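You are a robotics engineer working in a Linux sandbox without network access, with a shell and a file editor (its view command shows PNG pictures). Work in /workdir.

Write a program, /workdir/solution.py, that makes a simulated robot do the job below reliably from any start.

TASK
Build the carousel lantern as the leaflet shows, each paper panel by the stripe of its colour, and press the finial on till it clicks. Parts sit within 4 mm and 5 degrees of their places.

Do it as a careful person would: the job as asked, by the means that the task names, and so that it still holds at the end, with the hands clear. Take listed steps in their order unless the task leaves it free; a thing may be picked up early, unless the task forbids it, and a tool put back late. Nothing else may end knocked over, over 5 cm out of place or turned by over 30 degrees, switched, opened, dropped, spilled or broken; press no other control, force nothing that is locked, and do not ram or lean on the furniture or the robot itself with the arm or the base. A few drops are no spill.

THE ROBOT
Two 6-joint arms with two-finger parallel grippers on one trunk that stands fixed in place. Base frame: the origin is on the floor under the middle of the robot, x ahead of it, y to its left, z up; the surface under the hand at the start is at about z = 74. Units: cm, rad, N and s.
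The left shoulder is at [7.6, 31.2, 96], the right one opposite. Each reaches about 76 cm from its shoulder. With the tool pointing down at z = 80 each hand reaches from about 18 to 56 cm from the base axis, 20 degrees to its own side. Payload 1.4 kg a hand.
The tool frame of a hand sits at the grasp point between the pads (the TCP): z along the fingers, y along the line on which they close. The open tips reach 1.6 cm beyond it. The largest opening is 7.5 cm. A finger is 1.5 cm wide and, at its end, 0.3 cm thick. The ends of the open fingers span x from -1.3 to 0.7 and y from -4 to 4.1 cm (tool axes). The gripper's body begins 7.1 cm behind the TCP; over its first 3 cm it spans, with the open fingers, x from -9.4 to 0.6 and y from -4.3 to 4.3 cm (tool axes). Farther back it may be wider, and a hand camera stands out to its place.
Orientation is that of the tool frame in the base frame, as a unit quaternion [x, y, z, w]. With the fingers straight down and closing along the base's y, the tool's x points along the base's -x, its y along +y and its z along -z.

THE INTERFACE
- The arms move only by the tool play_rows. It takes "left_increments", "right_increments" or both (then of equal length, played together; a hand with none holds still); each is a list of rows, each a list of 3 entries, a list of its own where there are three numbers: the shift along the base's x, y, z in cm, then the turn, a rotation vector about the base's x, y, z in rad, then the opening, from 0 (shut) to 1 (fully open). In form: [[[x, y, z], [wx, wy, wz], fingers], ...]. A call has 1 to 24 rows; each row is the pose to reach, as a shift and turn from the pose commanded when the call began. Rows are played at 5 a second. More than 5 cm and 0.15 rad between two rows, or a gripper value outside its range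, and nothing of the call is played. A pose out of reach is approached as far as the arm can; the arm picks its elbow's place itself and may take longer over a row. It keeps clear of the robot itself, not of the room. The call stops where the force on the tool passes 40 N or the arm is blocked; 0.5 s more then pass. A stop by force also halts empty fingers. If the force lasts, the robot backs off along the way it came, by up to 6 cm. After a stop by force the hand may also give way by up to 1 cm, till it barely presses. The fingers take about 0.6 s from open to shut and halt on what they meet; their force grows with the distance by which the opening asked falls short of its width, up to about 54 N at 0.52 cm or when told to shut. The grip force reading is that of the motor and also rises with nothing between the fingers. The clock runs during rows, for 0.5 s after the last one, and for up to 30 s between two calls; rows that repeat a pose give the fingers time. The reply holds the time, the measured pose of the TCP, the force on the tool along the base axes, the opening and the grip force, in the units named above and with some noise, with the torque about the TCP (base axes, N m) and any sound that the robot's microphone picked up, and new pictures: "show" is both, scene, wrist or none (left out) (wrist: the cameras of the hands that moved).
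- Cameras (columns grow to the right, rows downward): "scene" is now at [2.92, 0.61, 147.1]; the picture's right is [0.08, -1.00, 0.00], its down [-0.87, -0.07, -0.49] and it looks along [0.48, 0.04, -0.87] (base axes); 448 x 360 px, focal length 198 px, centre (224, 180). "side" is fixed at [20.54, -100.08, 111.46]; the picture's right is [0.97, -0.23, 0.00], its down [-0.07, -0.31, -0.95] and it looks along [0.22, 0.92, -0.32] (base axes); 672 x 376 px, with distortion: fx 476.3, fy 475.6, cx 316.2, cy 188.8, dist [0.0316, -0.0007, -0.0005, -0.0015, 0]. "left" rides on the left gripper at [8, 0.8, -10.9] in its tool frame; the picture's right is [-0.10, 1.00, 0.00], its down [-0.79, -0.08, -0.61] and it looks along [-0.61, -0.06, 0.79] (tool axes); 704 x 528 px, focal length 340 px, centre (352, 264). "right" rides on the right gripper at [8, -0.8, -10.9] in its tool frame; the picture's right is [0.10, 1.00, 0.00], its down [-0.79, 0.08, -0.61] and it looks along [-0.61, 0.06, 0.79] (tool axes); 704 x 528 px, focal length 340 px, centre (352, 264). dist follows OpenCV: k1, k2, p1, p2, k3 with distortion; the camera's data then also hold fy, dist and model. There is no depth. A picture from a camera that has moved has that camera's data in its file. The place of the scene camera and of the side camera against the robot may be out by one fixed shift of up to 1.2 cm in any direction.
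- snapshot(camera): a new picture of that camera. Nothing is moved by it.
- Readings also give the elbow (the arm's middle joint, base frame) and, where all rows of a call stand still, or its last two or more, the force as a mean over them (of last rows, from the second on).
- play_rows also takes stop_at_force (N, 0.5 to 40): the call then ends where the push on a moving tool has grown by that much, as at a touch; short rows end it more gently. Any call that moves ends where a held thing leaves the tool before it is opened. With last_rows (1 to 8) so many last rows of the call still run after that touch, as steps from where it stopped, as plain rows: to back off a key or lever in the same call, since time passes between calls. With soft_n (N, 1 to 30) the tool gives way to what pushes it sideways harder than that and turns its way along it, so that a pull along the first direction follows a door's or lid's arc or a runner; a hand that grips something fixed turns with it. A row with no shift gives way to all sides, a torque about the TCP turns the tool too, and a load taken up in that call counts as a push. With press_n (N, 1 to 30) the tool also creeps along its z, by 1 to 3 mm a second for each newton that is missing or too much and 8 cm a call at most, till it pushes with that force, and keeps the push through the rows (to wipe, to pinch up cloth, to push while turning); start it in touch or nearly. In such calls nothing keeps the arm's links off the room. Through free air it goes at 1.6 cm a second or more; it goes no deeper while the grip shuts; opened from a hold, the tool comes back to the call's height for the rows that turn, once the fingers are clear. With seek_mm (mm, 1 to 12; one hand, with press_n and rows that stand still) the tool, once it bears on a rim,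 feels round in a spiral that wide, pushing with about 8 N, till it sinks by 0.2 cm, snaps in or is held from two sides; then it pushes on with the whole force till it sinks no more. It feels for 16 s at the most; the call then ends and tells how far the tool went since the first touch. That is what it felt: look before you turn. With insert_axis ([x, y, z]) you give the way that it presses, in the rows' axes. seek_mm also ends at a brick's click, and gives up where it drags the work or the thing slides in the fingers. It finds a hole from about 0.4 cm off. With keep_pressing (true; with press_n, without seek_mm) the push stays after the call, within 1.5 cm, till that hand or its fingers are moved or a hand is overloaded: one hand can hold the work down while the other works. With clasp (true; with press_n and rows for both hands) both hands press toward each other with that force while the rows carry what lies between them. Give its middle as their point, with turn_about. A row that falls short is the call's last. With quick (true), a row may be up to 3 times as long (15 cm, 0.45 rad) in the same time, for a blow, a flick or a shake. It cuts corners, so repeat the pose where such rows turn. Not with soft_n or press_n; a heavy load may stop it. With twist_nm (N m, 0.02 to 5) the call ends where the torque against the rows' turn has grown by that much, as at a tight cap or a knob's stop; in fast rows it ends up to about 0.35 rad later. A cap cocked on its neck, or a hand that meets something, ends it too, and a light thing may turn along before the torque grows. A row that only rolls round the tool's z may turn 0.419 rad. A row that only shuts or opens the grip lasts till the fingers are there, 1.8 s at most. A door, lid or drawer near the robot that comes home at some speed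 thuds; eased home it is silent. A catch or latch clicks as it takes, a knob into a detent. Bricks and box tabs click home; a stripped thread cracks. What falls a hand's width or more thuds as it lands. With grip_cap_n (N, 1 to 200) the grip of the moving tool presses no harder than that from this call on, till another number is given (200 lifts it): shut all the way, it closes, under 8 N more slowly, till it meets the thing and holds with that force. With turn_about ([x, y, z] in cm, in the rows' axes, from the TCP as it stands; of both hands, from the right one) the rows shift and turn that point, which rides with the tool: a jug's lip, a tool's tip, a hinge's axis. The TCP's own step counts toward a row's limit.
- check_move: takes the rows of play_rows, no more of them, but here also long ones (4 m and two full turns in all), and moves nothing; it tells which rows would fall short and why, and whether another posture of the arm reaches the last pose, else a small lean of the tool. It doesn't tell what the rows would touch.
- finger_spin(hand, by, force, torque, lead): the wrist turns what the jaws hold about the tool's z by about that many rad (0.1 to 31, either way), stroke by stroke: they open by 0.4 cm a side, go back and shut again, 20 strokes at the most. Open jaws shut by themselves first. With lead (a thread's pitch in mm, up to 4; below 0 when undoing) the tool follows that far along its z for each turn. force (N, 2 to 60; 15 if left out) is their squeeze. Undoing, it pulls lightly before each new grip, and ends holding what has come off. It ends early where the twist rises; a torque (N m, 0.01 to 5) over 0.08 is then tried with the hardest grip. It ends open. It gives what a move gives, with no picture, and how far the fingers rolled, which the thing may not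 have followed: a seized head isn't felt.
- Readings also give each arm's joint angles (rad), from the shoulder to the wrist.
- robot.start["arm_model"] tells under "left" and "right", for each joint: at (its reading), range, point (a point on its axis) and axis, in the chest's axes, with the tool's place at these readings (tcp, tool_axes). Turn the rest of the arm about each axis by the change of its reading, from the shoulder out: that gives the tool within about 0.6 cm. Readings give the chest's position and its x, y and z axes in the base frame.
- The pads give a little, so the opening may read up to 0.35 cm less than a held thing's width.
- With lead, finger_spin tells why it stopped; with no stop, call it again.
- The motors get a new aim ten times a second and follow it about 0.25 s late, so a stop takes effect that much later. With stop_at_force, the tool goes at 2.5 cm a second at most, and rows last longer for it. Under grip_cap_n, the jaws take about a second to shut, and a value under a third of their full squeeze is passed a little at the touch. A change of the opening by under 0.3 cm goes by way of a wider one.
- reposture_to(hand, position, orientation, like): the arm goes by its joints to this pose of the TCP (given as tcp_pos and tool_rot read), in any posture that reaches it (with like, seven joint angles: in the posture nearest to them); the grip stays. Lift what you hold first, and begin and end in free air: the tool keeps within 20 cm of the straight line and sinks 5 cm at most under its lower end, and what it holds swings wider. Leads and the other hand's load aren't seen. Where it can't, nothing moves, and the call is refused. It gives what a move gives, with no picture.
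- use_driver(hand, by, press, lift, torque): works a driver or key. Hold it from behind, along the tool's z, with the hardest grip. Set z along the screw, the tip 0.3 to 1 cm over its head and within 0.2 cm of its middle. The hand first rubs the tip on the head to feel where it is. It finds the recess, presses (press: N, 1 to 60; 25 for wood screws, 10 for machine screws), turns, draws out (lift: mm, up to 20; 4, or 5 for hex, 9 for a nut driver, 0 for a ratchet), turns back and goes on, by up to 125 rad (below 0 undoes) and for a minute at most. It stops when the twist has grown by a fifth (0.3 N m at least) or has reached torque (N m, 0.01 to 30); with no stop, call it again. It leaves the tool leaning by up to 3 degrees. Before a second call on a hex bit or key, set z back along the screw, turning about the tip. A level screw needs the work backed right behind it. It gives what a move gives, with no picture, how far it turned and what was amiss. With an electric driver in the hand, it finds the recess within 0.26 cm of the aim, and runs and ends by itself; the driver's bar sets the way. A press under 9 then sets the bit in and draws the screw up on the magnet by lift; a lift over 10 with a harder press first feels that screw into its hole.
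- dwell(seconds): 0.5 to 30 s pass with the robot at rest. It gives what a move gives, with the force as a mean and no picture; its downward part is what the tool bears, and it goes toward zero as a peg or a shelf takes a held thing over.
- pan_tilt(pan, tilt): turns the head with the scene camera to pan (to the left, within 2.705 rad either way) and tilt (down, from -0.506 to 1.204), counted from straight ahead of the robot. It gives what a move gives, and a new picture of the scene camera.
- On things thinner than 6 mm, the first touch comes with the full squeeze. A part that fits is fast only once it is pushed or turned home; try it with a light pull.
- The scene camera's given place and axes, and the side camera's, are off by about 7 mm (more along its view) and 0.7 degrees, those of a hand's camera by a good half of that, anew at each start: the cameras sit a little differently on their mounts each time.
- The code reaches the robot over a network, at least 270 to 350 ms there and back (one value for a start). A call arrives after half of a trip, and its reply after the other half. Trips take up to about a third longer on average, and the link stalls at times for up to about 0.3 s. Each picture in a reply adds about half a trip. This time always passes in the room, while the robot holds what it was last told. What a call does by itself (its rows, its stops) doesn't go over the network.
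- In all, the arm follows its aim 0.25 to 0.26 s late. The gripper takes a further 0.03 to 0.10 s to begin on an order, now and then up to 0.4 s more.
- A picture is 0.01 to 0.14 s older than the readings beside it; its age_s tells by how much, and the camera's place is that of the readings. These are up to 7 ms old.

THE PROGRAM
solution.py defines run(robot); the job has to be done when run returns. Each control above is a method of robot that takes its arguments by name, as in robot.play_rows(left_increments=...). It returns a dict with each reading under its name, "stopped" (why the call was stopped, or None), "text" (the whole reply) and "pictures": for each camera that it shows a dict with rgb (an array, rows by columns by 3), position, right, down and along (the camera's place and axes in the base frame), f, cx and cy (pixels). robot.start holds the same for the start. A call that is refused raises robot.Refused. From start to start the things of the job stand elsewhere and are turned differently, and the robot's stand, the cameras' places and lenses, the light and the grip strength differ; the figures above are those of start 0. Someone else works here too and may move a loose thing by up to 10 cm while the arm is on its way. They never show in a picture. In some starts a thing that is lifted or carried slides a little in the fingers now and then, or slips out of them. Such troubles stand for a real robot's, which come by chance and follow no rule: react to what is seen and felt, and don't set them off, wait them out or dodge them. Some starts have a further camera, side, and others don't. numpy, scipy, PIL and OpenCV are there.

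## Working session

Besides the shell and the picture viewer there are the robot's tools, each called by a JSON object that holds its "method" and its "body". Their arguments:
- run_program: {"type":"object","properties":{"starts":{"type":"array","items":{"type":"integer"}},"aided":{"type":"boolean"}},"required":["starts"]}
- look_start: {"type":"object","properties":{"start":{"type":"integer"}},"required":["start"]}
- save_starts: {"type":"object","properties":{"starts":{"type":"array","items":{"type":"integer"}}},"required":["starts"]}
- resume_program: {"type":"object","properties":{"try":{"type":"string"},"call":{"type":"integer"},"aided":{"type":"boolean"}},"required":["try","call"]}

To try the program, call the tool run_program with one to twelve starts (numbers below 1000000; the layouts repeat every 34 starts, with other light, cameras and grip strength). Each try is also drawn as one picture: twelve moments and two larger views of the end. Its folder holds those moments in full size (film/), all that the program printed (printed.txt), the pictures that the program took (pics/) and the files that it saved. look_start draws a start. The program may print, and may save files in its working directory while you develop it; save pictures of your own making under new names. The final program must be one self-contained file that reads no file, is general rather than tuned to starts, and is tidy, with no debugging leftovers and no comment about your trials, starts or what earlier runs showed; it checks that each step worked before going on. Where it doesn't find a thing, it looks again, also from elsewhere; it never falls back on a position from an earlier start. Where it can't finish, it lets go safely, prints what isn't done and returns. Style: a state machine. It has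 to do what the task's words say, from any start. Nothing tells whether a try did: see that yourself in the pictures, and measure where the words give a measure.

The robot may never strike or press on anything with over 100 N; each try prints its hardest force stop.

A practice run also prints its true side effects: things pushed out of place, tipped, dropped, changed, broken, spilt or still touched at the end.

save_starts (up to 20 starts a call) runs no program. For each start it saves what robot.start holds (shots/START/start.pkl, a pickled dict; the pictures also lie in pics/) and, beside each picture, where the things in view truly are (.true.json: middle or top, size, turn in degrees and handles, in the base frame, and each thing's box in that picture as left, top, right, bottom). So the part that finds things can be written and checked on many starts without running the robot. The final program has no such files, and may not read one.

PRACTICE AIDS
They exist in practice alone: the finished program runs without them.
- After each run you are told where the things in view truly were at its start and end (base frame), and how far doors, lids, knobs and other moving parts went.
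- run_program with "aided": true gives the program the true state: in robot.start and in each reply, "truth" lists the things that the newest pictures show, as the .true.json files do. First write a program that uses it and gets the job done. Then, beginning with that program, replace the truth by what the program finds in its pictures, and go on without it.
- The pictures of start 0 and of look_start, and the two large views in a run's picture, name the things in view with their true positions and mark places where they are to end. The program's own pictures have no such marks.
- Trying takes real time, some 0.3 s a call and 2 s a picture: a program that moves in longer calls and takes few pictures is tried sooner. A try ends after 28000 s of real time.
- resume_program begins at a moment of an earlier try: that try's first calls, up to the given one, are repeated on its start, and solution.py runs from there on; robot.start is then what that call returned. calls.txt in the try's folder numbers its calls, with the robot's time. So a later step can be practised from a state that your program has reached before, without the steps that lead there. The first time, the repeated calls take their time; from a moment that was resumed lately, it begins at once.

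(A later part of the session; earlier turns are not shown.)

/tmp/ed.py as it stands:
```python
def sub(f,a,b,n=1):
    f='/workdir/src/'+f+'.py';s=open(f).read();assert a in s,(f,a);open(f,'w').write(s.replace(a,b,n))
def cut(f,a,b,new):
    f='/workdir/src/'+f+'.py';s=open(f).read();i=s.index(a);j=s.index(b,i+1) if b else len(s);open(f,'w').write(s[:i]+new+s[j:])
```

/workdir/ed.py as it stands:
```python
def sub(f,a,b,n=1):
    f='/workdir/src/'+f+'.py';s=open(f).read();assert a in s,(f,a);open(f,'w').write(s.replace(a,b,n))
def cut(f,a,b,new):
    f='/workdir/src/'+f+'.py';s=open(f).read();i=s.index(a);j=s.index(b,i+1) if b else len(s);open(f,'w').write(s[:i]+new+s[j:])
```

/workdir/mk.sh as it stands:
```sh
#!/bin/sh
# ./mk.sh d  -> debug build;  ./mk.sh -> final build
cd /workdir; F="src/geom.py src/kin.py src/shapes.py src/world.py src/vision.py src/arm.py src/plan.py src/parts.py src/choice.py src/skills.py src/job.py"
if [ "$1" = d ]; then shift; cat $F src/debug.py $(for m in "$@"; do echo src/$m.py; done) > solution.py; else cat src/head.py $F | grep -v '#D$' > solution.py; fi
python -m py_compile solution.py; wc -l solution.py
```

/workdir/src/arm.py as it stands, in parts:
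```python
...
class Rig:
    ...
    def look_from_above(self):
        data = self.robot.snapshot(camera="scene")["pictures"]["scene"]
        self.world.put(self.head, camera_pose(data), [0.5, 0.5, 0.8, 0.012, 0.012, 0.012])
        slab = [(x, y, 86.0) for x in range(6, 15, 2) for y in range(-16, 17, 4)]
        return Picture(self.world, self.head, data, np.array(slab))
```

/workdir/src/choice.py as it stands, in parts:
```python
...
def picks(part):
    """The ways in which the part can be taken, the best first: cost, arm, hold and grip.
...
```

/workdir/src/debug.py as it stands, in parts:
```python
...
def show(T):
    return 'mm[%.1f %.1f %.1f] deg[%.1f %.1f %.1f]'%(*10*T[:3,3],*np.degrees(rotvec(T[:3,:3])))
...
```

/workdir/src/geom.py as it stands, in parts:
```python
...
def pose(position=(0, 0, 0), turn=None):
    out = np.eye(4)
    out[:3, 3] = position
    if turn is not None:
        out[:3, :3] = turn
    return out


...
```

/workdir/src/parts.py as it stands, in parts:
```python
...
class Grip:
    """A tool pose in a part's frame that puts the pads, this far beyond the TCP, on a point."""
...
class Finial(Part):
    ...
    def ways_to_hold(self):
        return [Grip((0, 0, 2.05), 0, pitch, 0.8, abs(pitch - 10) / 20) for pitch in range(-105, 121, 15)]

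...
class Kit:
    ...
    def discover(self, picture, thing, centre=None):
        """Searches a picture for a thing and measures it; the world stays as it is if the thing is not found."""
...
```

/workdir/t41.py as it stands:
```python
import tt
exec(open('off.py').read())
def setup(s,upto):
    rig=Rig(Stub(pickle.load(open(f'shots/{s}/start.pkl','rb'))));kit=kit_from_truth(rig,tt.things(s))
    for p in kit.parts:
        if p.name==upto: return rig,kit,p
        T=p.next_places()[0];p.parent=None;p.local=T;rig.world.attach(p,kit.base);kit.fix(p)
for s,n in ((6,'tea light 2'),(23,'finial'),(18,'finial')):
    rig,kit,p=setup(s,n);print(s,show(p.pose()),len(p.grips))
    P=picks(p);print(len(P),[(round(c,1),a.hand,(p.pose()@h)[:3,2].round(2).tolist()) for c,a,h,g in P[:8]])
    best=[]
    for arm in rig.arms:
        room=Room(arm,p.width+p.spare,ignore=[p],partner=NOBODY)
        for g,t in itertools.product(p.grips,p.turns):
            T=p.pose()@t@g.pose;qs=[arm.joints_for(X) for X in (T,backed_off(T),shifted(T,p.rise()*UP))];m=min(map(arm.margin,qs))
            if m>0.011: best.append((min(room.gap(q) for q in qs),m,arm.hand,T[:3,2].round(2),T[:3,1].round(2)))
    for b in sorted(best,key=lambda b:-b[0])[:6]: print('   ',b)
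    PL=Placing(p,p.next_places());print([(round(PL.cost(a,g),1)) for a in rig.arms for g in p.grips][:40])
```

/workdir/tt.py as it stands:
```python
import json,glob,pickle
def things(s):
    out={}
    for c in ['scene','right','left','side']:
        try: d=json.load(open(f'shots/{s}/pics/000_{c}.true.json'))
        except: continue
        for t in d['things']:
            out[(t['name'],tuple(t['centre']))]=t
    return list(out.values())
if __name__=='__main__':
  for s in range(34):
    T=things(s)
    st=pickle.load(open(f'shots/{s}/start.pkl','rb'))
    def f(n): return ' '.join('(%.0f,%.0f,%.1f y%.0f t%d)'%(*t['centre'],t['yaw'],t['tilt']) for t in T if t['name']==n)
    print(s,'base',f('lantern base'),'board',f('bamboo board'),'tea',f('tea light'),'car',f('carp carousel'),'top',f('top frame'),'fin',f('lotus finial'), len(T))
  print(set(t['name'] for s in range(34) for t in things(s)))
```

```bash
cd /workdir && export OMP_NUM_THREADS=1 OPENBLAS_NUM_THREADS=1 && python - <<'E'
exec(open('/workdir/ed.py').read())
sub('parts',"""        return [Grip((0, 0, 2.05), 0, pitch, 0.8, abs(pitch - 10) / 20) for pitch in range(-105, 121, 15)]""",
"""        return [Grip((0, 0, 2.05), 0, pitch, depth, abs(pitch - 10) / 20 + 6.0 * (depth - 0.8))
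                for pitch in range(-105, 121, 15) for depth in (0.8, 1.25)]""")
E
python t41.py 2>&1 | cut -c1-260; grep -n "def finial_shape" -A14 src/shapes.py; grep -n "def hand_balls" -A22 src/arm.py
```

```text
6 mm[718.0 181.0 740.0] deg[0.0 0.0 127.0] 35
0 []
    (-0.3604169645531018, 0.1507037129528061, 'left', array([ 0.57, -0.48, -0.66]), array([0.76, 0.62, 0.2 ]))
    (-0.48185159420051815, 0.03641660993206493, 'left', array([ 0.55, -0.47, -0.69]), array([0.72, 0.68, 0.11]))
    (-0.6918106610866808, 0.22294737945310966, 'left', array([ 0.65, -0.37, -0.66]), array([0.64, 0.74, 0.2 ]))
    (-0.7113666181350364, 0.15521402371876253, 'left', array([ 0.63, -0.37, -0.69]), array([0.59, 0.8 , 0.11]))
    (-0.8464634651962033, 0.18426627565278875, 'left', array([ 0.67, -0.33, -0.66]), array([ 0.26,  0.94, -0.2 ]))
    (-0.967012540445678, 0.07645403164559929, 'left', array([ 0.6 , -0.39, -0.69]), array([0.54, 0.84, 0.  ]))
[1.0, 1.0, 1.0, 1.1, 1.0, 1.0, 0.9, 1.0, 1.0, 1.0, 1.6, 1.6, 1.6, 1.5, 1.8, 1.0, 1.0, 1.0, 1.0, 1.0, 1.0, 1.0, 1.0, 1.0, 1.0, 1.0, 1.0, 1.0, 1.0, 1.0, 1.0, 1.0, 1.0, 1.0, 1.0, 1.0, 1.0, 1.0, 1.0, 1.0]
23 mm[276.2 -127.9 754.0] deg[7.1 89.8 -7.1] 32
2 [(6.8, 'right', [-0.22, 0.29, -0.93]), (7.4, 'right', [0.04, 0.26, -0.97])]
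    (0.36086817344648214, 0.7728266931819507, 'right', array([ 0.04,  0.26, -0.97]), array([0.15, 0.95, 0.26]))
    (0.2550657474678235, 0.7826774004467241, 'right', array([-0.22,  0.29, -0.93]), array([0.15, 0.95, 0.26]))
    (-0.058684905262766734, 0.7726111519569785, 'right', array([ 0.04,  0.26, -0.97]), array([0.15, 0.95, 0.26]))
    (-0.16488258229426947, 0.7861790956240617, 'right', array([-0.22,  0.29, -0.93]), array([0.15, 0.95, 0.26]))
    (-0.24292527192170724, 0.6419559735420557, 'right', array([ 0.08,  0.49, -0.87]), array([0.14, 0.86, 0.5 ]))
    (-0.351258603883424, 0.8399849065272952, 'right', array([-0.18,  0.52, -0.84]), array([0.14, 0.86, 0.5 ]))
[inf, inf, inf, inf, inf, inf, inf, inf, inf, inf, 0.1, 0.1, 0.6, 0.8, inf, inf, 0.5, 0.6, 0.0, 0.0, 0.0, 0.0, 0.0, 0.0, 0.0, 0.0, 2.6, 2.6, inf, inf, inf, inf, inf, inf, inf, inf, inf, inf, inf, inf]
18 mm[283.0 -276.0 754.0] deg[-69.2 69.2 69.3] 32
36 [(3.1, 'right', [-0.0, -0.5, -0.87]), (3.3, 'left', [0.0, -0.71, -0.71]), (3.7, 'right', [-0.0, -0.26, -0.97]), (4.3, 'right', [0.0, 0.0, -1.0]), (5.0, 'right', [0.0, -0.26, -0.97]), (5.2, 'right', [-0.0, -0.5, -0.87]), (5.2, 'right', [0.0, 0.26, -0.97]), (
    (1.0496576207332555, 0.578016118239995, 'right', array([ 0.,  0., -1.]), array([-1.,  0.,  0.]))
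    (1.0496387079738685, 0.4865999495128208, 'right', array([ 0.,  0., -1.]), array([ 1., -0.,  0.]))
    (0.9305788153033336, 0.2232778362420924, 'right', array([ 0.  , -0.26, -0.97]), array([ 1., -0.,  0.]))
    (0.929893977643643, 0.5133429869115926, 'right', array([ 0.  ,  0.26, -0.97]), array([-1.,  0.,  0.]))
    (0.9237287589487255, 0.5286632289027424, 'right', array([ 0.  ,  0.26, -0.97]), array([ 1., -0.,  0.]))
    (0.8720981152128697, 0.694455640643771, 'right', array([-0.  , -0.26, -0.97]), array([-1.,  0.,  0.]))
[inf, inf, inf, inf, inf, inf, inf, inf, inf, 6.4, inf, inf, inf, inf, inf, inf, inf, inf, inf, inf, 0.0, 0.0, 0.0, 0.0, 0.0, 0.0, 0.0, 0.0, inf, inf, inf, inf, inf, inf, inf, inf, inf, inf, inf, inf]
291:def finial_shape():
292-    s = Shape()
293-    s.turned([(0, 0), (1.0, 0), (1.0, 1.1), (1.36, 1.6), (1.4, 2.05), (1.34, 2.45), (0.19, 4.0), (0, 4.0)], "gold")
294-    for radius, z, count in ((0.85, 0.2, 9), (0.85, 0.9, 6), (1.2, 1.7, 9), (1.15, 2.4, 9), (0.6, 3.1, 6), (0.1, 3.75, 3)):
295-        s.halo(radius, z, "gold", count=count)
296-    for radius, z in ((2.4, 0.2), (2.6, 2.0), (1.9, 3.8)):
297-        s.halo(radius, z, "gold", -0.8, 8)
298-    return s.done()
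299-
300-
301-def table_shape():
302-    """The table, by the middle of its top, with the wall and the shelf at its left end."""
303-    s = Shape()
304-    s.box((-40, -60, -10), (40, 60, 0))
305-    s.box((-33, 60.5, -10), (60, 70, 80))
115:    def hand_balls(self, opening):
116-        fingers = [(FINGER_BALLS + [0, opening / 2, 0, 0]) * [1, side, 1, 1] for side in (-1, 1)]
117-        return np.vstack(fingers + [PALM_BALLS, [8.3, 0.8 * SIDE[self.hand], -12.2, 2.0]])
118-
119-    def balls(self, q=None, local=None):
120-        """Balls that fill the arm, and those given in the tool's frame, with these joints."""
121-        T, p, axes = self.chain(self.joints if q is None else q)
122-        links = [(*(p[1] + share * (p[2] - p[1])), 4.5) for share in (0.5, 0.75, 1.0)]
123-        links += [(*(p[3] + share * (p[2] + 5.0 * UP - p[3])), 4.2) for share in (0.0, 0.2, 0.4, 0.6, 0.8, 1.0)]
124-        links.append((*(p[4] + 7.0 * axes[4] + 0.3 * (p[3] - p[4])), 4.6))
125-        return np.vstack([moved_balls(T, self.hand_balls(self.opening) if local is None else local), links])
126-
127-    # ---- readings
128-
129-    def joints_in(self, reply):
130-        """The joints as read, from all that a reply tells of them."""
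131-        q = joints_from_reading(self.hand, reply[self.hand + "_joint angles"])
132-        T = forward(self.hand, q)
133-        turn = Rotation.from_quat(reply[self.hand + "_tool_rot"]).as_matrix()
134-        miss = np.concatenate([reply[self.hand + "_tcp_pos"] - T[:3, 3], rotvec(turn @ T[:3, :3].T)])
135-        trust = np.repeat([1 / 0.015, 1 / 0.0014], 3)
136-        J = jacobian(self.hand, q) * trust[:, None]
137-        return q + np.linalg.solve(J.T @ J + np.eye(6) / 0.0012 ** 2, J.T @ (miss * trust))
```

```bash
cd /workdir && cat src/arm.py
```

```text
# ---------------------------------------------------------------- one arm

OPEN = 7.5
BACKLASH = np.array([3.6, 1.4, 0.4, 0.4, 1.9, 1.0]) * 1e-3
FRICTION = np.array([7.0, 21.0, 16.0, 14.0, 10.0, 9.0]) * 1e-3      # how far a joint trails its aim
DROOP = np.array([0.0, -3.0, -2.5, 0.0, 0.0, 0.0]) * 1e-3            # the aim at which a joint is unstrained
PULSE = np.array([15.0, 31.0, 22.0, 21.0, 16.0, 12.0]) * 1e-3       # the least pulse of the aim that moves a joint
PULSE_GAIN = np.array([0.35, 0.58, 0.5, 0.47, 0.36, 0.25])          # the share of the rest that the joint follows
SCATTER = np.array([1.8, 2.5, 2.7, 1.5, 1.1, 0.8]) * 1e-3           # how far it is off after a pulse
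STIFFNESS = np.array([80.0, 80.0, 80.0, 10.0, 10.0, 10.0]) * 100    # N cm / rad
FEELERS = [1, 3, 4]
SAG = np.array([0.9, 1.1, 4.5, 13.0]) * 1e-3
SLACK = 2e-3
BENDING = np.array([3.0, 2.5, 2.0, 3.0, 5.0, 2.0]) * 1e-3


def finger_balls():
    """Balls that fill a finger whose pad is the plane y = 0."""
    rows = []
    for z, radius in ((1.38, 0.22), (0.95, 0.22), (0.5, 0.25), (0.0, 0.25), (-0.5, 0.28), (-1.1, 0.35),
                      (-1.8, 0.5), (-2.7, 0.7), (-3.8, 0.95), (-5.0, 1.1), (-6.1, 1.15)):
        far = np.interp(z, (-5.1, -4.1, -1.8, 0.0, 1.6), (-9.5, -6.3, -3.2, -1.5, -0.6)) + radius
        count = int((0.7 - radius - far) / (1.5 * radius)) + 2
        rows += [(x, radius, z, radius) for x in np.linspace(far, 0.7 - radius, count)]
    return np.array(rows)


FINGER_BALLS = finger_balls()
PALM_BALLS = np.array([(x, y, -8.4, 1.5) for x in (-0.9, -3.2, -5.6, -7.9) for y in (-3.2, -1.1, 1.1, 3.2)]
                      + [(-0.1, y, -6.8, 0.85) for y in np.linspace(-3.6, 3.6, 9)]
                      + [(x, y, -7.1, 0.9) for x in (-1.6, -3.1, -4.6, -6.1, -7.6) for y in (-1.3, 0, 1.3)]
                      + [(-4.4, 0, -11.5, 3.2), (-4.4, 0, -14.5, 3.1), (-4.4, 0, -17.5, 3.1)]
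                      + [(x, 0, -13.2 + 0.1 * x, 0.9) for x in (0.0, 1.7, 3.4, 5.1)])


def gravity_torques(hand, q):
    _, p, axes = chain(hand, q)
    centres = np.array([(p[1] + p[2]) / 2, (p[2] + p[3]) / 2, (p[3] + p[4]) / 2, p[4] - 5.3 * axes[5]])
    weights = np.array([1.5, 1.0, 0.45, 1.2]) * 0.0981
    levers = [weights[j - 1:] @ (centres[j - 1:] - p[j]) for j in range(1, 5)]
    return np.array([lever[0] * axis[1] - lever[1] * axis[0] for lever, axis in zip(levers, axes[1:])])


def moved_balls(T, balls):
    return np.column_stack([apply(T, balls[:, :3]), balls[:, 3]])


class Arm:
    """What an arm's readings mean, and how to aim it so that it truly arrives."""

    def __init__(self, rig, hand):
        self.rig, self.world, self.hand = rig, rig.world, hand
        self.world.arms.append(self)
        self.mount = Body(self.world, hand + " mount")
        self.world.put(self.mount, pose(shoulder(hand)), [1.5, 1.5, 1.0, 0.007, 0.007, 0.0])
        self.slots = self.world.reserve(self, 22)
        self.errors = np.concatenate([np.zeros(6), SAG, BACKLASH, np.zeros(6)])
        sigma = np.concatenate([[0.025, 0.025, 0.025, 0.05, 0.04, 0.05], 0.4 * SAG + 4e-4,
                                0.25 * BACKLASH + 2e-4, [SLACK] * 6])
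        self.world.covariance[self.slots, self.slots] = np.diag(sigma ** 2)
        self.camera = Body(self.world, hand + " camera")
        self.world.put(self.camera, camera_mount(hand), [0.25, 0.25, 0.6, 0.008, 0.008, 0.008], self)
        self.read = self.joints_in(rig.robot.start)
        self.aim = self.read.copy()
        self.play, self.lean = np.zeros(6), np.zeros(6)
        self.trail, self.pulse = np.array([DROOP + FRICTION, DROOP - FRICTION]), np.array([PULSE, PULSE])
        self.grip, self.opening, self.held = OPEN, OPEN, None
        self.refresh()
        self.world.measure(None, self, self.tool, np.diag([1.5, 1.5, 1.5, 0, 0, 0]), np.zeros(6))

    # ---- as a node of the world

    def basis(self, q, play):
        G = np.zeros((6, 22))
        G[:, :6] = G[:, 16:] = np.eye(6)
        G[1:5, 6:10] = np.diag(gravity_torques(self.hand, q))
        G[:, 10:16] = -np.diag(play)
        return G

    def refresh(self):
        G = self.basis(self.read, self.play)
        self.joints = self.read + G @ self.errors
        self.offset = self.mount.local @ pose(-shoulder(self.hand))
        self.tool, points, axes = self.chain(self.joints)
        self.twists = np.vstack([np.cross(points, axes).T, axes.T]) @ G

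    def chain(self, q):
        T, points, axes = chain(self.hand, q)
        return self.offset @ T, apply(self.offset, points), axes @ self.offset[:3, :3].T

    def tool_at(self, q):
        return self.offset @ forward(self.hand, q)

    def joints_for(self, tool):
        return inverse(self.hand, inv(self.offset) @ tool)

    def margin(self, q):
        """How much room the joints have in this true posture; negative when it is out of reach."""
        return -1.0 if q is None else joint_margin(q - self.joints + self.read)

    def pose(self):
        return self.tool

    def jacobian(self):
        J = self.mount.jacobian()
        J[:, self.slots] = self.twists
        return J

    def correct(self, step):
        self.errors += step[self.slots]
        self.refresh()

    def hand_balls(self, opening):
        fingers = [(FINGER_BALLS + [0, opening / 2, 0, 0]) * [1, side, 1, 1] for side in (-1, 1)]
        return np.vstack(fingers + [PALM_BALLS, [8.3, 0.8 * SIDE[self.hand], -12.2, 2.0]])

    def balls(self, q=None, local=None):
        """Balls that fill the arm, and those given in the tool's frame, with these joints."""
        T, p, axes = self.chain(self.joints if q is None else q)
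        links = [(*(p[1] + share * (p[2] - p[1])), 4.5) for share in (0.5, 0.75, 1.0)]
        links += [(*(p[3] + share * (p[2] + 5.0 * UP - p[3])), 4.2) for share in (0.0, 0.2, 0.4, 0.6, 0.8, 1.0)]
        links.append((*(p[4] + 7.0 * axes[4] + 0.3 * (p[3] - p[4])), 4.6))
        return np.vstack([moved_balls(T, self.hand_balls(self.opening) if local is None else local), links])

    # ---- readings

    def joints_in(self, reply):
        """The joints as read, from all that a reply tells of them."""
        q = joints_from_reading(self.hand, reply[self.hand + "_joint angles"])
        T = forward(self.hand, q)
        turn = Rotation.from_quat(reply[self.hand + "_tool_rot"]).as_matrix()
        miss = np.concatenate([reply[self.hand + "_tcp_pos"] - T[:3, 3], rotvec(turn @ T[:3, :3].T)])
        trust = np.repeat([1 / 0.015, 1 / 0.0014], 3)
        J = jacobian(self.hand, q) * trust[:, None]
        return q + np.linalg.solve(J.T @ J + np.eye(6) / 0.0012 ** 2, J.T @ (miss * trust))

    def note(self, read, play=None):
        """Takes in a new reading; what the model cannot explain fades as the arm moves on."""
        change = read - self.read
        self.play = np.clip(self.play + change / BACKLASH, -1, 1) if play is None else play
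        keep = math.exp(-np.abs(change).max() / 0.3)
        slack = slice(self.slots.stop - 6, self.slots.stop)
        P = self.world.covariance
        P[slack] *= keep
        P[:, slack] *= keep
        P[slack, slack] += np.diag((1 - keep ** 2) * SLACK ** 2 + np.minimum(0.15 * np.abs(change), 5e-4) ** 2)
        self.errors[16:] *= keep
        self.read = read
        self.refresh()

    def calm(self):
        """The aim that leaves all joints at rest where they are."""
        return self.read + self.trail.mean(0)

    # ---- moving

    def send(self, aims, **options):
        """Plays rows that aim at these joints; false if the arm was stopped or fell short."""
        for k in range(0, len(aims), 24):
            start = forward(self.hand, self.aim)
            poses = [forward(self.hand, q) for q in aims[k:k + 24]]
            rows = [[(T[:3, 3] - start[:3, 3]).tolist(), rotvec(T[:3, :3] @ start[:3, :3].T).tolist(),
                     self.grip / OPEN] for T in poses]
            self.reply = self.rig.call("play_rows", **{self.hand + "_increments": rows}, **options)
            self.aim = aims[k:k + 24][-1].copy()
            if self.reply["stopped"] or "out of reach" in self.reply["text"]:
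                self.note(self.joints_in(self.reply))
                self.aim, self.lean = self.read.copy(), np.zeros(6)
                if not self.reply["stopped"]:
                    self.aim_anew()
                return False
        return True

    def aim_anew(self):
        """After a move that fell short the robot's aim is not known: this sets it to where the arm is."""
        T = forward(self.hand, self.aim)
        with contextlib.suppress(self.rig.robot.Refused):
            self.rig.call("reposture_to", hand=self.hand, position=T[:3, 3].tolist(),
                          orientation=Rotation.from_matrix(T[:3, :3]).as_quat().tolist(),
                          like=list(self.reply[self.hand + "_joint angles"]))

    def in_steps(self, aims):
        """The same aims, with rows put in between where one would be too long."""
        rows, last = [], self.aim
        for q in np.clip(aims, JOINT_LOW + 0.003, JOINT_HIGH - 0.003):
            A, B = forward(self.hand, last), forward(self.hand, q)
            count = int(max(distance(A, B) / 4.8, angle(A, B) / 0.144)) + 1
            rows += [last + (q - last) * (k + 1) / count for k in range(count)]
            last = q
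        return rows

    def follow(self, path, rest=1, free=True):
        """Takes the true joints along a path, a row for each point, leading each joint by its friction."""
        aims, last, play = [], self.joints, self.play.copy()
        edge, stretch = last.copy(), np.zeros(6)
        for q in path:
            going = np.abs(q - edge) > 0.0015
            lean = np.where(going, np.sign(q - edge), self.lean)
            stretch = np.where(lean == self.lean, stretch, 0.0) + np.abs(q - last)
            edge = np.where(going, q, edge)
            play, self.lean, last = np.where(going, lean, play), lean, q
            aims.append(q - self.basis(q, play) @ self.errors + ((1 + np.outer([1, -1], lean)) * self.trail).mean(0))
        before = self.read
        if not self.send(self.in_steps(aims + [aims[-1]] * rest)):
            return False
        read = self.joints_in(self.reply)
        self.note(read, np.where(stretch > 0.012, play, np.clip(self.play + (read - before) / BACKLASH, -1, 1)))
        if free:
            which = (self.lean < 0).astype(int), np.arange(6)
            news = np.clip(self.aim - self.read - self.trail[which], -0.5 * FRICTION, 0.5 * FRICTION)
            self.trail[which] += 0.2 * (stretch > 0.03) * news
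        else:
            self.strained()
        return True

    def strained(self):
        """A push bends the arm in ways that its readings do not show."""
        slack = slice(self.slots.stop - 6, self.slots.stop)
        self.world.covariance[slack, slack] += np.diag(np.square(BENDING))

    def line(self, goals, step):
        """The joints along straight ways of the tool through these poses, or None if they leave the arm's reach."""
        path = []
        for start, goal in zip([self.tool] + goals, goals):
            count = int(max(distance(start, goal) / step, angle(start, goal) / (0.04 * step))) + 1
            path += [self.joints_for(between(start, goal, (k + 1) / count)) for k in range(count)]
        return path if min(map(self.margin, path)) > min(0.0, self.margin(self.joints) - 0.01) else None

    def glide(self, goals, step, free=True):
        path = self.line(goals, step)
        return path is not None and self.follow(path, free=free)

    def nudge(self, change):
        """Knocks some joints on by small steps, with one short pulse of their aims, and leaves all calm."""
        way = np.sign(change) * (np.abs(change) > 3e-4)
        wanted = np.abs(way) * (change + BACKLASH * (way - self.play))
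        which = (way < 0).astype(int), np.arange(6)
        calm, before = self.calm(), self.read
        self.lean = np.zeros(6)
        if not self.send(self.in_steps([calm, calm + way * self.pulse[which] + wanted / PULSE_GAIN, calm + wanted])):
            return False
        self.note(self.joints_in(self.reply))
        log('    nudge', wanted * 1e3, (self.read - before) * 1e3, self.pulse[which] * 1e3)  #D
        short = way * (wanted - self.read + before) / PULSE_GAIN
        self.pulse[which] = np.clip(self.pulse[which] + 0.3 * short, 0.6 * PULSE, 1.6 * PULSE)
        return True

    def levers(self, point):
        """How a frame that rides on the tool shifts and turns with each joint."""
        J = jacobian(self.hand, self.joints)
        J[:3] -= hat(self.tool[:3, :3] @ point[:3, 3]) @ J[3:]
        return J

    def fall(self, point):
        """The shift of such a frame when the shoulder alone lowers it by 1 cm."""
        J = self.levers(point)
        return -J[:3, 1] / J[2, 1]

    def miss(self, point, goal, tolerance, height=0.0):
        """How far such a frame is from its goal, and what each joint does about it, in tolerances.

        With a height, it is to be so far up the arc on which the shoulder would lower it to the goal.
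        """
        here, skew = self.tool @ point, np.eye(6)
        error = np.concatenate([goal[:3, 3] - here[:3, 3], rotvec(goal[:3, :3] @ here[:3, :3].T)])
        if height:
            error[:3] -= height * self.fall(point)
            skew[:2, 2] = self.fall(point)[:2]
        weigh = np.kron(np.eye(2), goal[:3, :3].T) @ skew / np.asarray(tolerance, float)[:, None]
        return weigh @ error, weigh @ self.levers(point)

    def is_at(self, *target):
        return np.abs(self.miss(*target)[0]).max() <= 1.0

    def settle(self, *target, tries=5):
        """Nudges the joints that help most until the frame is within the tolerance (in the goal's axes)."""
        for _ in range(tries):
            if self.is_at(*target):
                break
            error, J = self.miss(*target)
            options = []
            for used in list(itertools.product((0.0, 1.0), repeat=6))[1:]:
                A = J * used
                change = np.linalg.solve(A.T @ A + np.eye(6) / 0.03 ** 2, A.T @ error)
                change *= min(1.0, 0.03 / max(np.abs(change).max(), 1e-9))
                risk = np.square(A).sum(0) @ (SCATTER ** 2 + np.square(0.25 * change))
                options.append((np.square(error - A @ change).sum() + risk, change))
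            left, change = cheapest(options)
            if left > 0.85 * error @ error or not self.nudge(change):
                break
        return self.is_at(*target)

    def feel(self, point, shifts, step=0.2):
        """Takes such a frame through small shifts with only the shoulder and the soft wrist, ready for a touch."""
        J, path, last = self.levers(point)[:3, FEELERS], [], np.zeros(3)
        for shift in shifts:
            for s in np.linspace(last, shift, int(np.linalg.norm(shift - last) / step) + 2)[1:]:
                path.append(self.joints + np.eye(6)[:, FEELERS] @ np.linalg.solve(J, s))
            last = shift
        self.lean = np.zeros(6)
        return self.follow(path, free=False)

    def press(self, point, force):
        """Pushes such a frame down with about this force."""
        push = -force * self.levers(point)[2] / STIFFNESS
        if self.send(self.in_steps([self.calm() + push + FRICTION * np.sign(push) * [0, 1, 1, 0, 0, 0]] * 3)):
            self.note(self.joints_in(self.reply))
        self.strained()

    def relax(self):
        """Takes the strain off the joints, so that the hand will not jump when it lets go."""
        self.lean = np.zeros(6)
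        if self.send(self.in_steps([self.calm()])):
            self.note(self.joints_in(self.reply))

    def fingers(self, width, force=None):
        """Opens or shuts the grip to this width, with the arm at rest."""
        self.grip = min(width, OPEN)
        options = {} if force is None else {"grip_cap_n": force}
        if self.send([self.aim] * (4 if width == 0.0 else 2), **options):
            self.note(self.joints_in(self.reply))


class Rig:
    """The robot with its two arms and its cameras."""

    def __init__(self, robot):
        self.robot, self.world = robot, World()
        self.arms = [Arm(self, hand) for hand in HANDS]
        self.head = Body(self.world, "scene camera")
        self.has_clicked = False

    def listen(self, reply):
        sounds = [line for line in reply["text"].splitlines() if line.startswith("heard")]
        self.has_clicked |= any("snap" in sound or "click" in sound for sound in sounds)
        return reply

    def call(self, name, **arguments):
        reply = self.listen(getattr(self.robot, name)(**arguments))
        for arm in self.arms:
            arm.opening = float(reply[arm.hand + "_opening"])
            if arm.hand + "_increments" not in arguments:
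                read = arm.joints_in(reply)
                if distance(forward(arm.hand, read), forward(arm.hand, arm.read)) > 0.06:
                    arm.note(read)
        return reply

    def other(self, arm):
        return self.arms[1 - self.arms.index(arm)]

    def look(self, arm):
        data = self.listen(self.robot.snapshot(camera=arm.hand))["pictures"][arm.hand]
        read = inverse(arm.hand, camera_pose(data) @ inv(camera_mount(arm.hand)))
        if read is not None and np.abs(read - arm.read).max() < 0.05:
            arm.note(read)
        rail = [(0.3, y, z) for y in np.linspace(-3, 3, 13) for z in (-7.6, -8.2, -8.8)]
        return Picture(self.world, arm.camera, data, apply(arm.tool, rail))

    def look_from_above(self):
        data = self.robot.snapshot(camera="scene")["pictures"]["scene"]
        self.world.put(self.head, camera_pose(data), [0.5, 0.5, 0.8, 0.012, 0.012, 0.012])
        slab = [(x, y, 86.0) for x in range(6, 15, 2) for y in range(-16, 17, 4)]
        return Picture(self.world, self.head, data, np.array(slab))
```

```bash
cd /workdir && export OMP_NUM_THREADS=1 OPENBLAS_NUM_THREADS=1 && cat off.py src/truth.py && cat t42.py && grep -n "def leaflet_shape" -A16 src/shapes.py
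```

```text
# offline helpers: load the modules, rebuild a logged state, overlay drawing
import pickle,json,glob,sys,time,os,zlib
os.chdir('/workdir')
MODS="geom kin shapes world vision arm plan parts".split()+[m for m in "choice skills job truth".split() if os.path.exists(f"/workdir/src/{m}.py")]
for _m in MODS: exec(compile(open(f'/workdir/src/{_m}.py').read(),f'/workdir/src/{_m}.py','exec'))
exec(open('/workdir/src/debug.py').read().replace("open('log.txt','a')","sys.stdout"))
exec(open('/workdir/viz.py').read())
np.set_printoptions(precision=3,suppress=True,linewidth=170)
class Stub:
    def __init__(s,start): s.start=start
    def snapshot(s,camera): return {'pictures':{camera:s.pic},'text':''}
START0=pickle.load(open('/workdir/shots/0/start.pkl','rb'))
def rundir(run): return run if '/' in run else glob.glob('/workdir/runs/*%s_start%s'%tuple(run.split('_')))[0]
def picfile(run,n,cam):
    ns=[int(l.split()[2]) for l in open(run+'/log.txt') if ' PIC ' in l and l.split()[3]==cam]
    fs=sorted(glob.glob(f'{run}/pics/*_{cam}.png'),key=lambda f:int(f.split('/')[-1].split('_')[0]))[1+(cam=='scene'):]
    return fs[ns.index(n)]
def reload(run,n):
    run=rundir(run);d=pickle.loads(zlib.decompress(open(f'{run}/p{n:03d}.pkl','rb').read()));st=d['state']
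    rig=Rig(Stub(START0));w=rig.world;kit=Kit(rig)
    B={b.name:b for b in w.nodes if isinstance(b,Body)};B.update({a.hand:a for a in rig.arms})
    for name,par,loc,slot in st['bodies']:
        assert B[name].slots.start==slot;B[name].parent=B.get(par);B[name].local=loc
    for a,s in zip(rig.arms,st['arms']):
        for k,v in s.items(): setattr(a,k,v)
        a.held=B.get(s['held']);a.refresh()
    rig.robot.pic=dict(d['data'],rgb=d['rgb'] if d.get('rgb') is not None else cv2.imread(picfile(run,n,d['cam']))[:,:,::-1])
    pic=rig.look_from_above() if d['cam']=='scene' else rig.look(B[d['cam']])
    w.covariance=np.zeros((STATE_SIZE,STATE_SIZE));k=len(st['P']);w.covariance[:k,:k]=st['P'];pic.truth=d['truth'];pic.kit=kit;return pic,B
def fixflags(pic,B):
    kit=pic.kit
    for b in B.values():
        if isinstance(b,Part):
            b.is_stowed=b.is_snug=False
            if b.parent is kit.rack and isinstance(b,(Post,Spindle,Bar,Panel)) or b.parent is kit.base:
                b.is_stowed=True;b.is_snug=isinstance(b,(Post,Spindle,Bar));b.is_placed=b.parent is kit.base
def shot(run,n,names,sc=.85,crop=None,loc=False):
    pic,B=reload(run,n);fixflags(pic,B)
    bs=[B[k] for k in names]
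    if loc: [pic.locate(b) for b in bs]
    return overlay(pic,bs,sc,crop,f'{run} {n}')

def kit_from_truth(rig,things):
    kit=Kit(rig);w=rig.world;g=lambda n:[t for t in things if t['name']==n];flat=[.1,.1,.005,1e-4,1e-4,.01]
    P=lambda t,z,dy=90:pose([*t['centre'][:2],z],rot_z((t['yaw']+dy)*DEGREE))
    w.put(kit.base,P(g('lantern base')[0],BASE_TOP),flat)
    ps=sorted(g('grooved post'),key=lambda t:t['centre'][0]);sp=g('bamboo spindle')[0];R=P(dict(sp,yaw=ps[0]['yaw']),BOARD_TOP)@pose([-8.7,11.5,0]);w.put(kit.rack,R,flat)
    tx,ty=round((R[0,3]-1.5)/5)*5+21,round((R[1,3]+.5)/5)*5-32
    w.put(kit.table,pose([tx,ty,74]),[.3,.3,0,0,0,.003]);w.put(kit.leaflet,pose([tx+1,ty+2,74],rot_y(.5)),[1,1,0,0,0,.03])
    for b,t in zip(kit.lights,g('tea light')):
        T=P(t,t['centre'][2]-.9)
        if t['tilt']>8:
            u=inv(R)[:3,:3]@(T[:3,3]-R[:3,3]);u=np.sign(u)*(abs(u/[12.5,16.5,99])==abs(u/[12.5,16.5,99]).max());T=pose(t['centre'],rot(np.cross(UP,R[:3,:3]@u)*t['tilt']*DEGREE))@pose([0,0,-.9])
        w.put(b,T,[.2,.2,.1,.003+t['tilt']*.012,.003+t['tilt']*.012,.001])
        if t['centre'][2]>75.65: w.attach(b,kit.rack)
    for t in g('carp carousel'): w.put(kit.carousel,P(t,t['centre'][2]+.67),[.2,.2,.3,.06,.06,.001])
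    for t in g('top frame'): w.put(kit.frame,P(t,t['centre'][2]-.9),[.2,.2,.2,.04,.04,.02])
    for t in g('lotus finial'): w.put(kit.finial,P(t,t['centre'][2]-2) if t['tilt']<45 else pose(t['centre'],rot_z(t['yaw']*DEGREE)@rot_y(1.57))@pose([0,0,-2]),[.2,.2,.1,.005,.005,.001])
    tr=[t for t in g('bamboo board') if t['centre'][1]<0];w.put(kit.tray,P(tr[0],BOARD_TOP) if tr else pose([tx-19.5,ty-31,BOARD_TOP]),[.5,.5,.01,1e-4,1e-4,.03])
    return kit
exec(open('t41.py').read().split('for s,n in')[0])
rig,kit,p=setup(6,'tea light 2');arm=rig.arms[0]
room=Room(arm,p.width+p.spare,ignore=[p],partner=NOBODY)
print(show(kit.leaflet.pose()),show(kit.rack.pose()))
for pitch in (28,38,46,54,62):
  for yaw in range(-70,31,10):
    T=pose(p.pose()[:3,3])@Grip((0,0,1.25+.004*pitch),yaw,pitch,1.2).pose;qs=[arm.joints_for(X) for X in (T,backed_off(T),shifted(T,p.rise()*UP))];m=min(map(arm.margin,qs))
    if m>0:
        out=[]
        for b in rig.world.things():
            if b is p: continue
            S=Solids([(b.shape,b.pose())]);bl=arm.balls(qs[0],room.local);g=[S.gap(x[None]) for x in bl] if S.gap(bl)<.5 else [9]
            if min(g)<.5: out.append((b.name,round(min(g),2),int(np.argmin(g))-len(room.local)))
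        print(pitch,yaw,round(m,2),out)
print(len(room.local),len(PALM_BALLS))
316:def leaflet_shape():
317-    """The sheet on its stand, by the middle of its lower edge; its z runs up the sheet."""
318-    s = Shape()
319-    s.box((0, -21, 0), (1, 21, 31))
320-    s.outline([(0, -21, 0), (0, 21, 0), (0, 21, 31), (0, -21, 31)], "paper")
321-    for inset, weight in ((1.0, 1.0), (-1.5, -1.0)):
322-        s.patch([0], np.linspace(-19, 19, 12), [inset, 31 - inset], "paper", weight)
323-        s.patch([0], [inset - 21, 21 - inset], np.linspace(2, 29, 9), "paper", weight)
324-    return s.done()
325-
326-
327-def trunk_shape():
328-    """The robot's trunk, and the level in front of it that the hands stay above."""
329-    s = Shape()
330-    s.box((17, -110, 60), (110, 110, TABLE_Z - 0.2))
331-    s.box((-10, -47, 79.2), (16.9, 47, 87.4))
332-    s.box((-3, -3, 86), (3, 3, 135))
```

```bash
cd /workdir && export OMP_NUM_THREADS=1 OPENBLAS_NUM_THREADS=1 && (timeout 550 python dry.py 0 > /tmp/d0.txt 2>&1 & timeout 550 python dry.py 23 > /tmp/d23.txt 2>&1; wait; cat /tmp/d0.txt /tmp/d23.txt)
```

```text
The lantern is built and the finial has clicked.
0 sim 893 calls 294 pics 312 cpu 230 passes 2 drags 0 nowatch 0 []
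The lantern is built and the finial has clicked.
23 sim 832 calls 275 pics 304 cpu 212 passes 1 drags 0 nowatch 1 []
```

```bash
cd /workdir && cat src/debug.py; for d in runs/014_start*; do echo $d $(stat -c %y $d/log.txt | cut -c12-19) $(stat -c %y $d/p001.pkl | cut -c12-19) $(ls $d/pics | wc -l) $(tail -2 $d/log.txt | head -1 | cut -c1-60); done; du -sh runs; df -h /workdir | tail -1
```

```text
import traceback as _tb, pickle as _pk, os as _os, time as _time, zlib as _zl
_LOG=open('log.txt','a')
_T=[0.0];_N=[0]
def log(*a):
    with np.printoptions(precision=1,suppress=True,linewidth=200):
        print('%4.0f'%_T[0],*[('%.2f'%x if isinstance(x,float) else x) for x in a],file=_LOG,flush=True)
def show(T):
    return 'mm[%.1f %.1f %.1f] deg[%.1f %.1f %.1f]'%(*10*T[:3,3],*np.degrees(rotvec(T[:3,:3])))
def dump_state(rig):
    w=rig.world
    return dict(P=w.covariance.copy(),arms=[dict(errors=a.errors.copy(),read=a.read,play=a.play,opening=a.opening,aim=a.aim,trail=a.trail.copy(),lean=a.lean,grip=a.grip,held=a.held and a.held.name) for a in rig.arms],
        bodies=[(n.name,None if n.parent is None else getattr(n.parent,'name',None) or n.parent.hand,n.local,n.slots.start) for n in w.nodes if isinstance(n,Body)])
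def instrument(robot):
    class Spy:
        Refused=getattr(robot,'Refused',Exception);start=robot.start;rig=None;calls=0;truth=None
        def __getattr__(s,name):
            def f(**k):
                s.calls+=1;r=getattr(robot,name)(**k)
                if 't' in r: _T[0]=r['t']
                if name=='snapshot': s.data=r['pictures'][k['camera']];s.cam=k['camera'];s.truth=r.get('truth')
                else:
                    ex=[l for l in r['text'].split('\n') if l and not l.startswith(('left_','right_','chest','head','t:','right joints','left joints','right joints allow','left joints allow'))]
                    if ex or r.get('stopped'): log('NOTE call',s.calls,name,ex,r.get('stopped'))
                return r
            return f
    spy=Spy();init=Picture.__init__;loc=Picture.locate
    def pinit(self,world,*a):
        init(self,world,*a);_N[0]+=1;self.n=_N[0]
        open('p%03d.pkl'%self.n,'wb').write(_zl.compress(_pk.dumps(dict(cam=spy.cam,data={k:v for k,v in spy.data.items() if k!='rgb'},state=dump_state(world.arms[0].rig),rgb=spy.data['rgb'] if spy.cam=='scene' else None,call=spy.calls,truth=spy.truth)),1))
        log('  PIC',self.n,spy.cam,'call',spy.calls)
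    def ploc(self,body,*a,**k):
        M=inv(self.camera.pose())@body.pose();f=loc(self,body,*a,**k)
        if f is not None: log('    see' if f else '    MISS',body.name,'%.2f chi %.0f len %.0f sh %.2f far %.1f'%self.last,show(inv(M)@inv(self.camera.pose())@body.pose()) if f else '')
        return f
    Picture.__init__=pinit;Picture.locate=ploc
    return spy
runs/014_start0 23:09:56 22:59:32 156 367 == PARK tea light 1 cpu 82.01
runs/014_start1 23:36:40 22:58:38 610 1106 >> END finial mm[-0.6 -0.2 0.5] deg[-0.5 -0.1 0.0]
runs/014_start10 00:08:35 22:59:33 1104 2036 >> END finial mm[-0.1 0.1 0.3] deg[0.3 -0.4 0.0]
runs/014_start12 23:46:04 22:59:42 836 1282 >> END finial mm[0.2 -0.1 0.7] deg[-0.0 -0.4 0.0]
runs/014_start14 00:17:13 22:58:42 1250 2373 >> END finial mm[0.1 -0.3 0.7] deg[-0.0 -0.2 -0.0]
runs/014_start18 00:02:25 22:59:36 990 1994 path left 2 gap 2.76 from 4.12
runs/014_start2 23:40:52 22:57:53 754 1160 >> END finial mm[-0.1 0.1 0.6] deg[0.0 0.3 -0.0]
runs/014_start23 23:47:57 22:57:53 814 1614 path left 2 gap 3.81 from 3.39
runs/014_start3 23:44:07 22:57:54 806 1252 >> END finial mm[-36.4 -261.2 -160.3] deg[-0.6 0.2 -0.0
runs/014_start4 23:47:53 22:58:41 856 1388 >> END finial mm[0.3 0.3 0.5] deg[-0.3 -1.3 -0.0]
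runs/014_start5 23:50:41 22:57:54 888 1477 >> END finial mm[0.2 -0.0 0.4] deg[-0.1 -0.5 0.0]
runs/014_start7 00:25:03 22:58:42 1424 2246 >> END finial mm[-0.2 -0.3 0.5] deg[-0.1 -0.2 0.0]
5.0G	runs
/dev/vda        252G  6.7G   75G   9% /
```

```bash
cd /workdir && export OMP_NUM_THREADS=1 OPENBLAS_NUM_THREADS=1 && cat > t43.py <<'E'
exec(open('t41.py').read().split('for s,n in')[0])
for s in map(int,sys.argv[1:]):
    rig,kit,p=setup(s,'tea light 1');g=kit.leaflet.pose();kit.leaflet.local=None
    rig.robot.pic=rig.robot.start['pictures']['scene'];lg=log;log=lambda *a:None
    pic=rig.look_from_above();ok=kit.discover(pic,kit.leaflet);log=lg
    print(s,ok,'guess',show(g),'seen',ok and show(kit.leaflet.pose()))
    for l in kit.lights:
        P=picks(l);print('   ',l.pose()[:2,3].round(),len(P),[round(c[0],1) for c in P[:3]])
E
python t43.py 6 19 22 26 24 33 13
```

```text
6 True guess mm[670.0 -50.0 740.0] deg[0.0 28.6 0.0] seen mm[650.2 -109.6 739.7] deg[1.0 28.9 -3.9]
    [32. 22.] 85 [2.5, 2.6, 2.6]
    [72. 18.] 4 [5.1, 5.7, 6.6]
19 True guess mm[670.0 -100.0 740.0] deg[0.0 28.6 0.0] seen mm[652.9 -144.6 739.6] deg[1.2 28.2 -4.7]
    [33. 17.] 170 [0.5, 0.7, 0.7]
    [64. 15.] 3 [3.7, 4.9, 6.8]
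22 True guess mm[670.0 -50.0 740.0] deg[0.0 28.6 0.0] seen mm[689.6 -53.4 740.2] deg[5.4 28.9 -20.6]
    [30. 19.] 273 [0.4, 0.5, 0.5]
    [74. 38.] 1 [8.7]
26 True guess mm[720.0 0.0 740.0] deg[0.0 28.6 0.0] seen mm[688.9 -43.4 740.1] deg[-2.6 28.2 10.6]
    [36. 13.] 604 [0.3, 0.3, 0.3]
    [71. 28.] 0 []
24 True guess mm[720.0 -150.0 740.0] deg[0.0 28.6 0.0] seen mm[704.6 -166.9 739.7] deg[-1.0 28.1 4.2]
    [70. 20.] 0 []
    [46. 37.] 27 [1.0, 1.3, 1.3]
33 True guess mm[670.0 -50.0 740.0] deg[0.0 28.6 0.0] seen mm[669.4 -104.0 739.5] deg[-1.6 28.3 7.6]
    [66. 24.] 6 [5.2, 5.4, 5.6]
    [28. 16.] 414 [0.3, 0.3, 0.3]
13 True guess mm[720.0 0.0 740.0] deg[0.0 28.6 0.0] seen mm[689.5 -25.9 739.5] deg[-0.2 28.3 0.9]
    [47. 19.] 143 [1.4, 1.4, 1.4]
    [66.  4.] 39 [1.4, 1.4, 1.5]
```

```bash
cd /workdir && ./mk.sh d && cp -r src old/src5
```

```text
3197 solution.py
```

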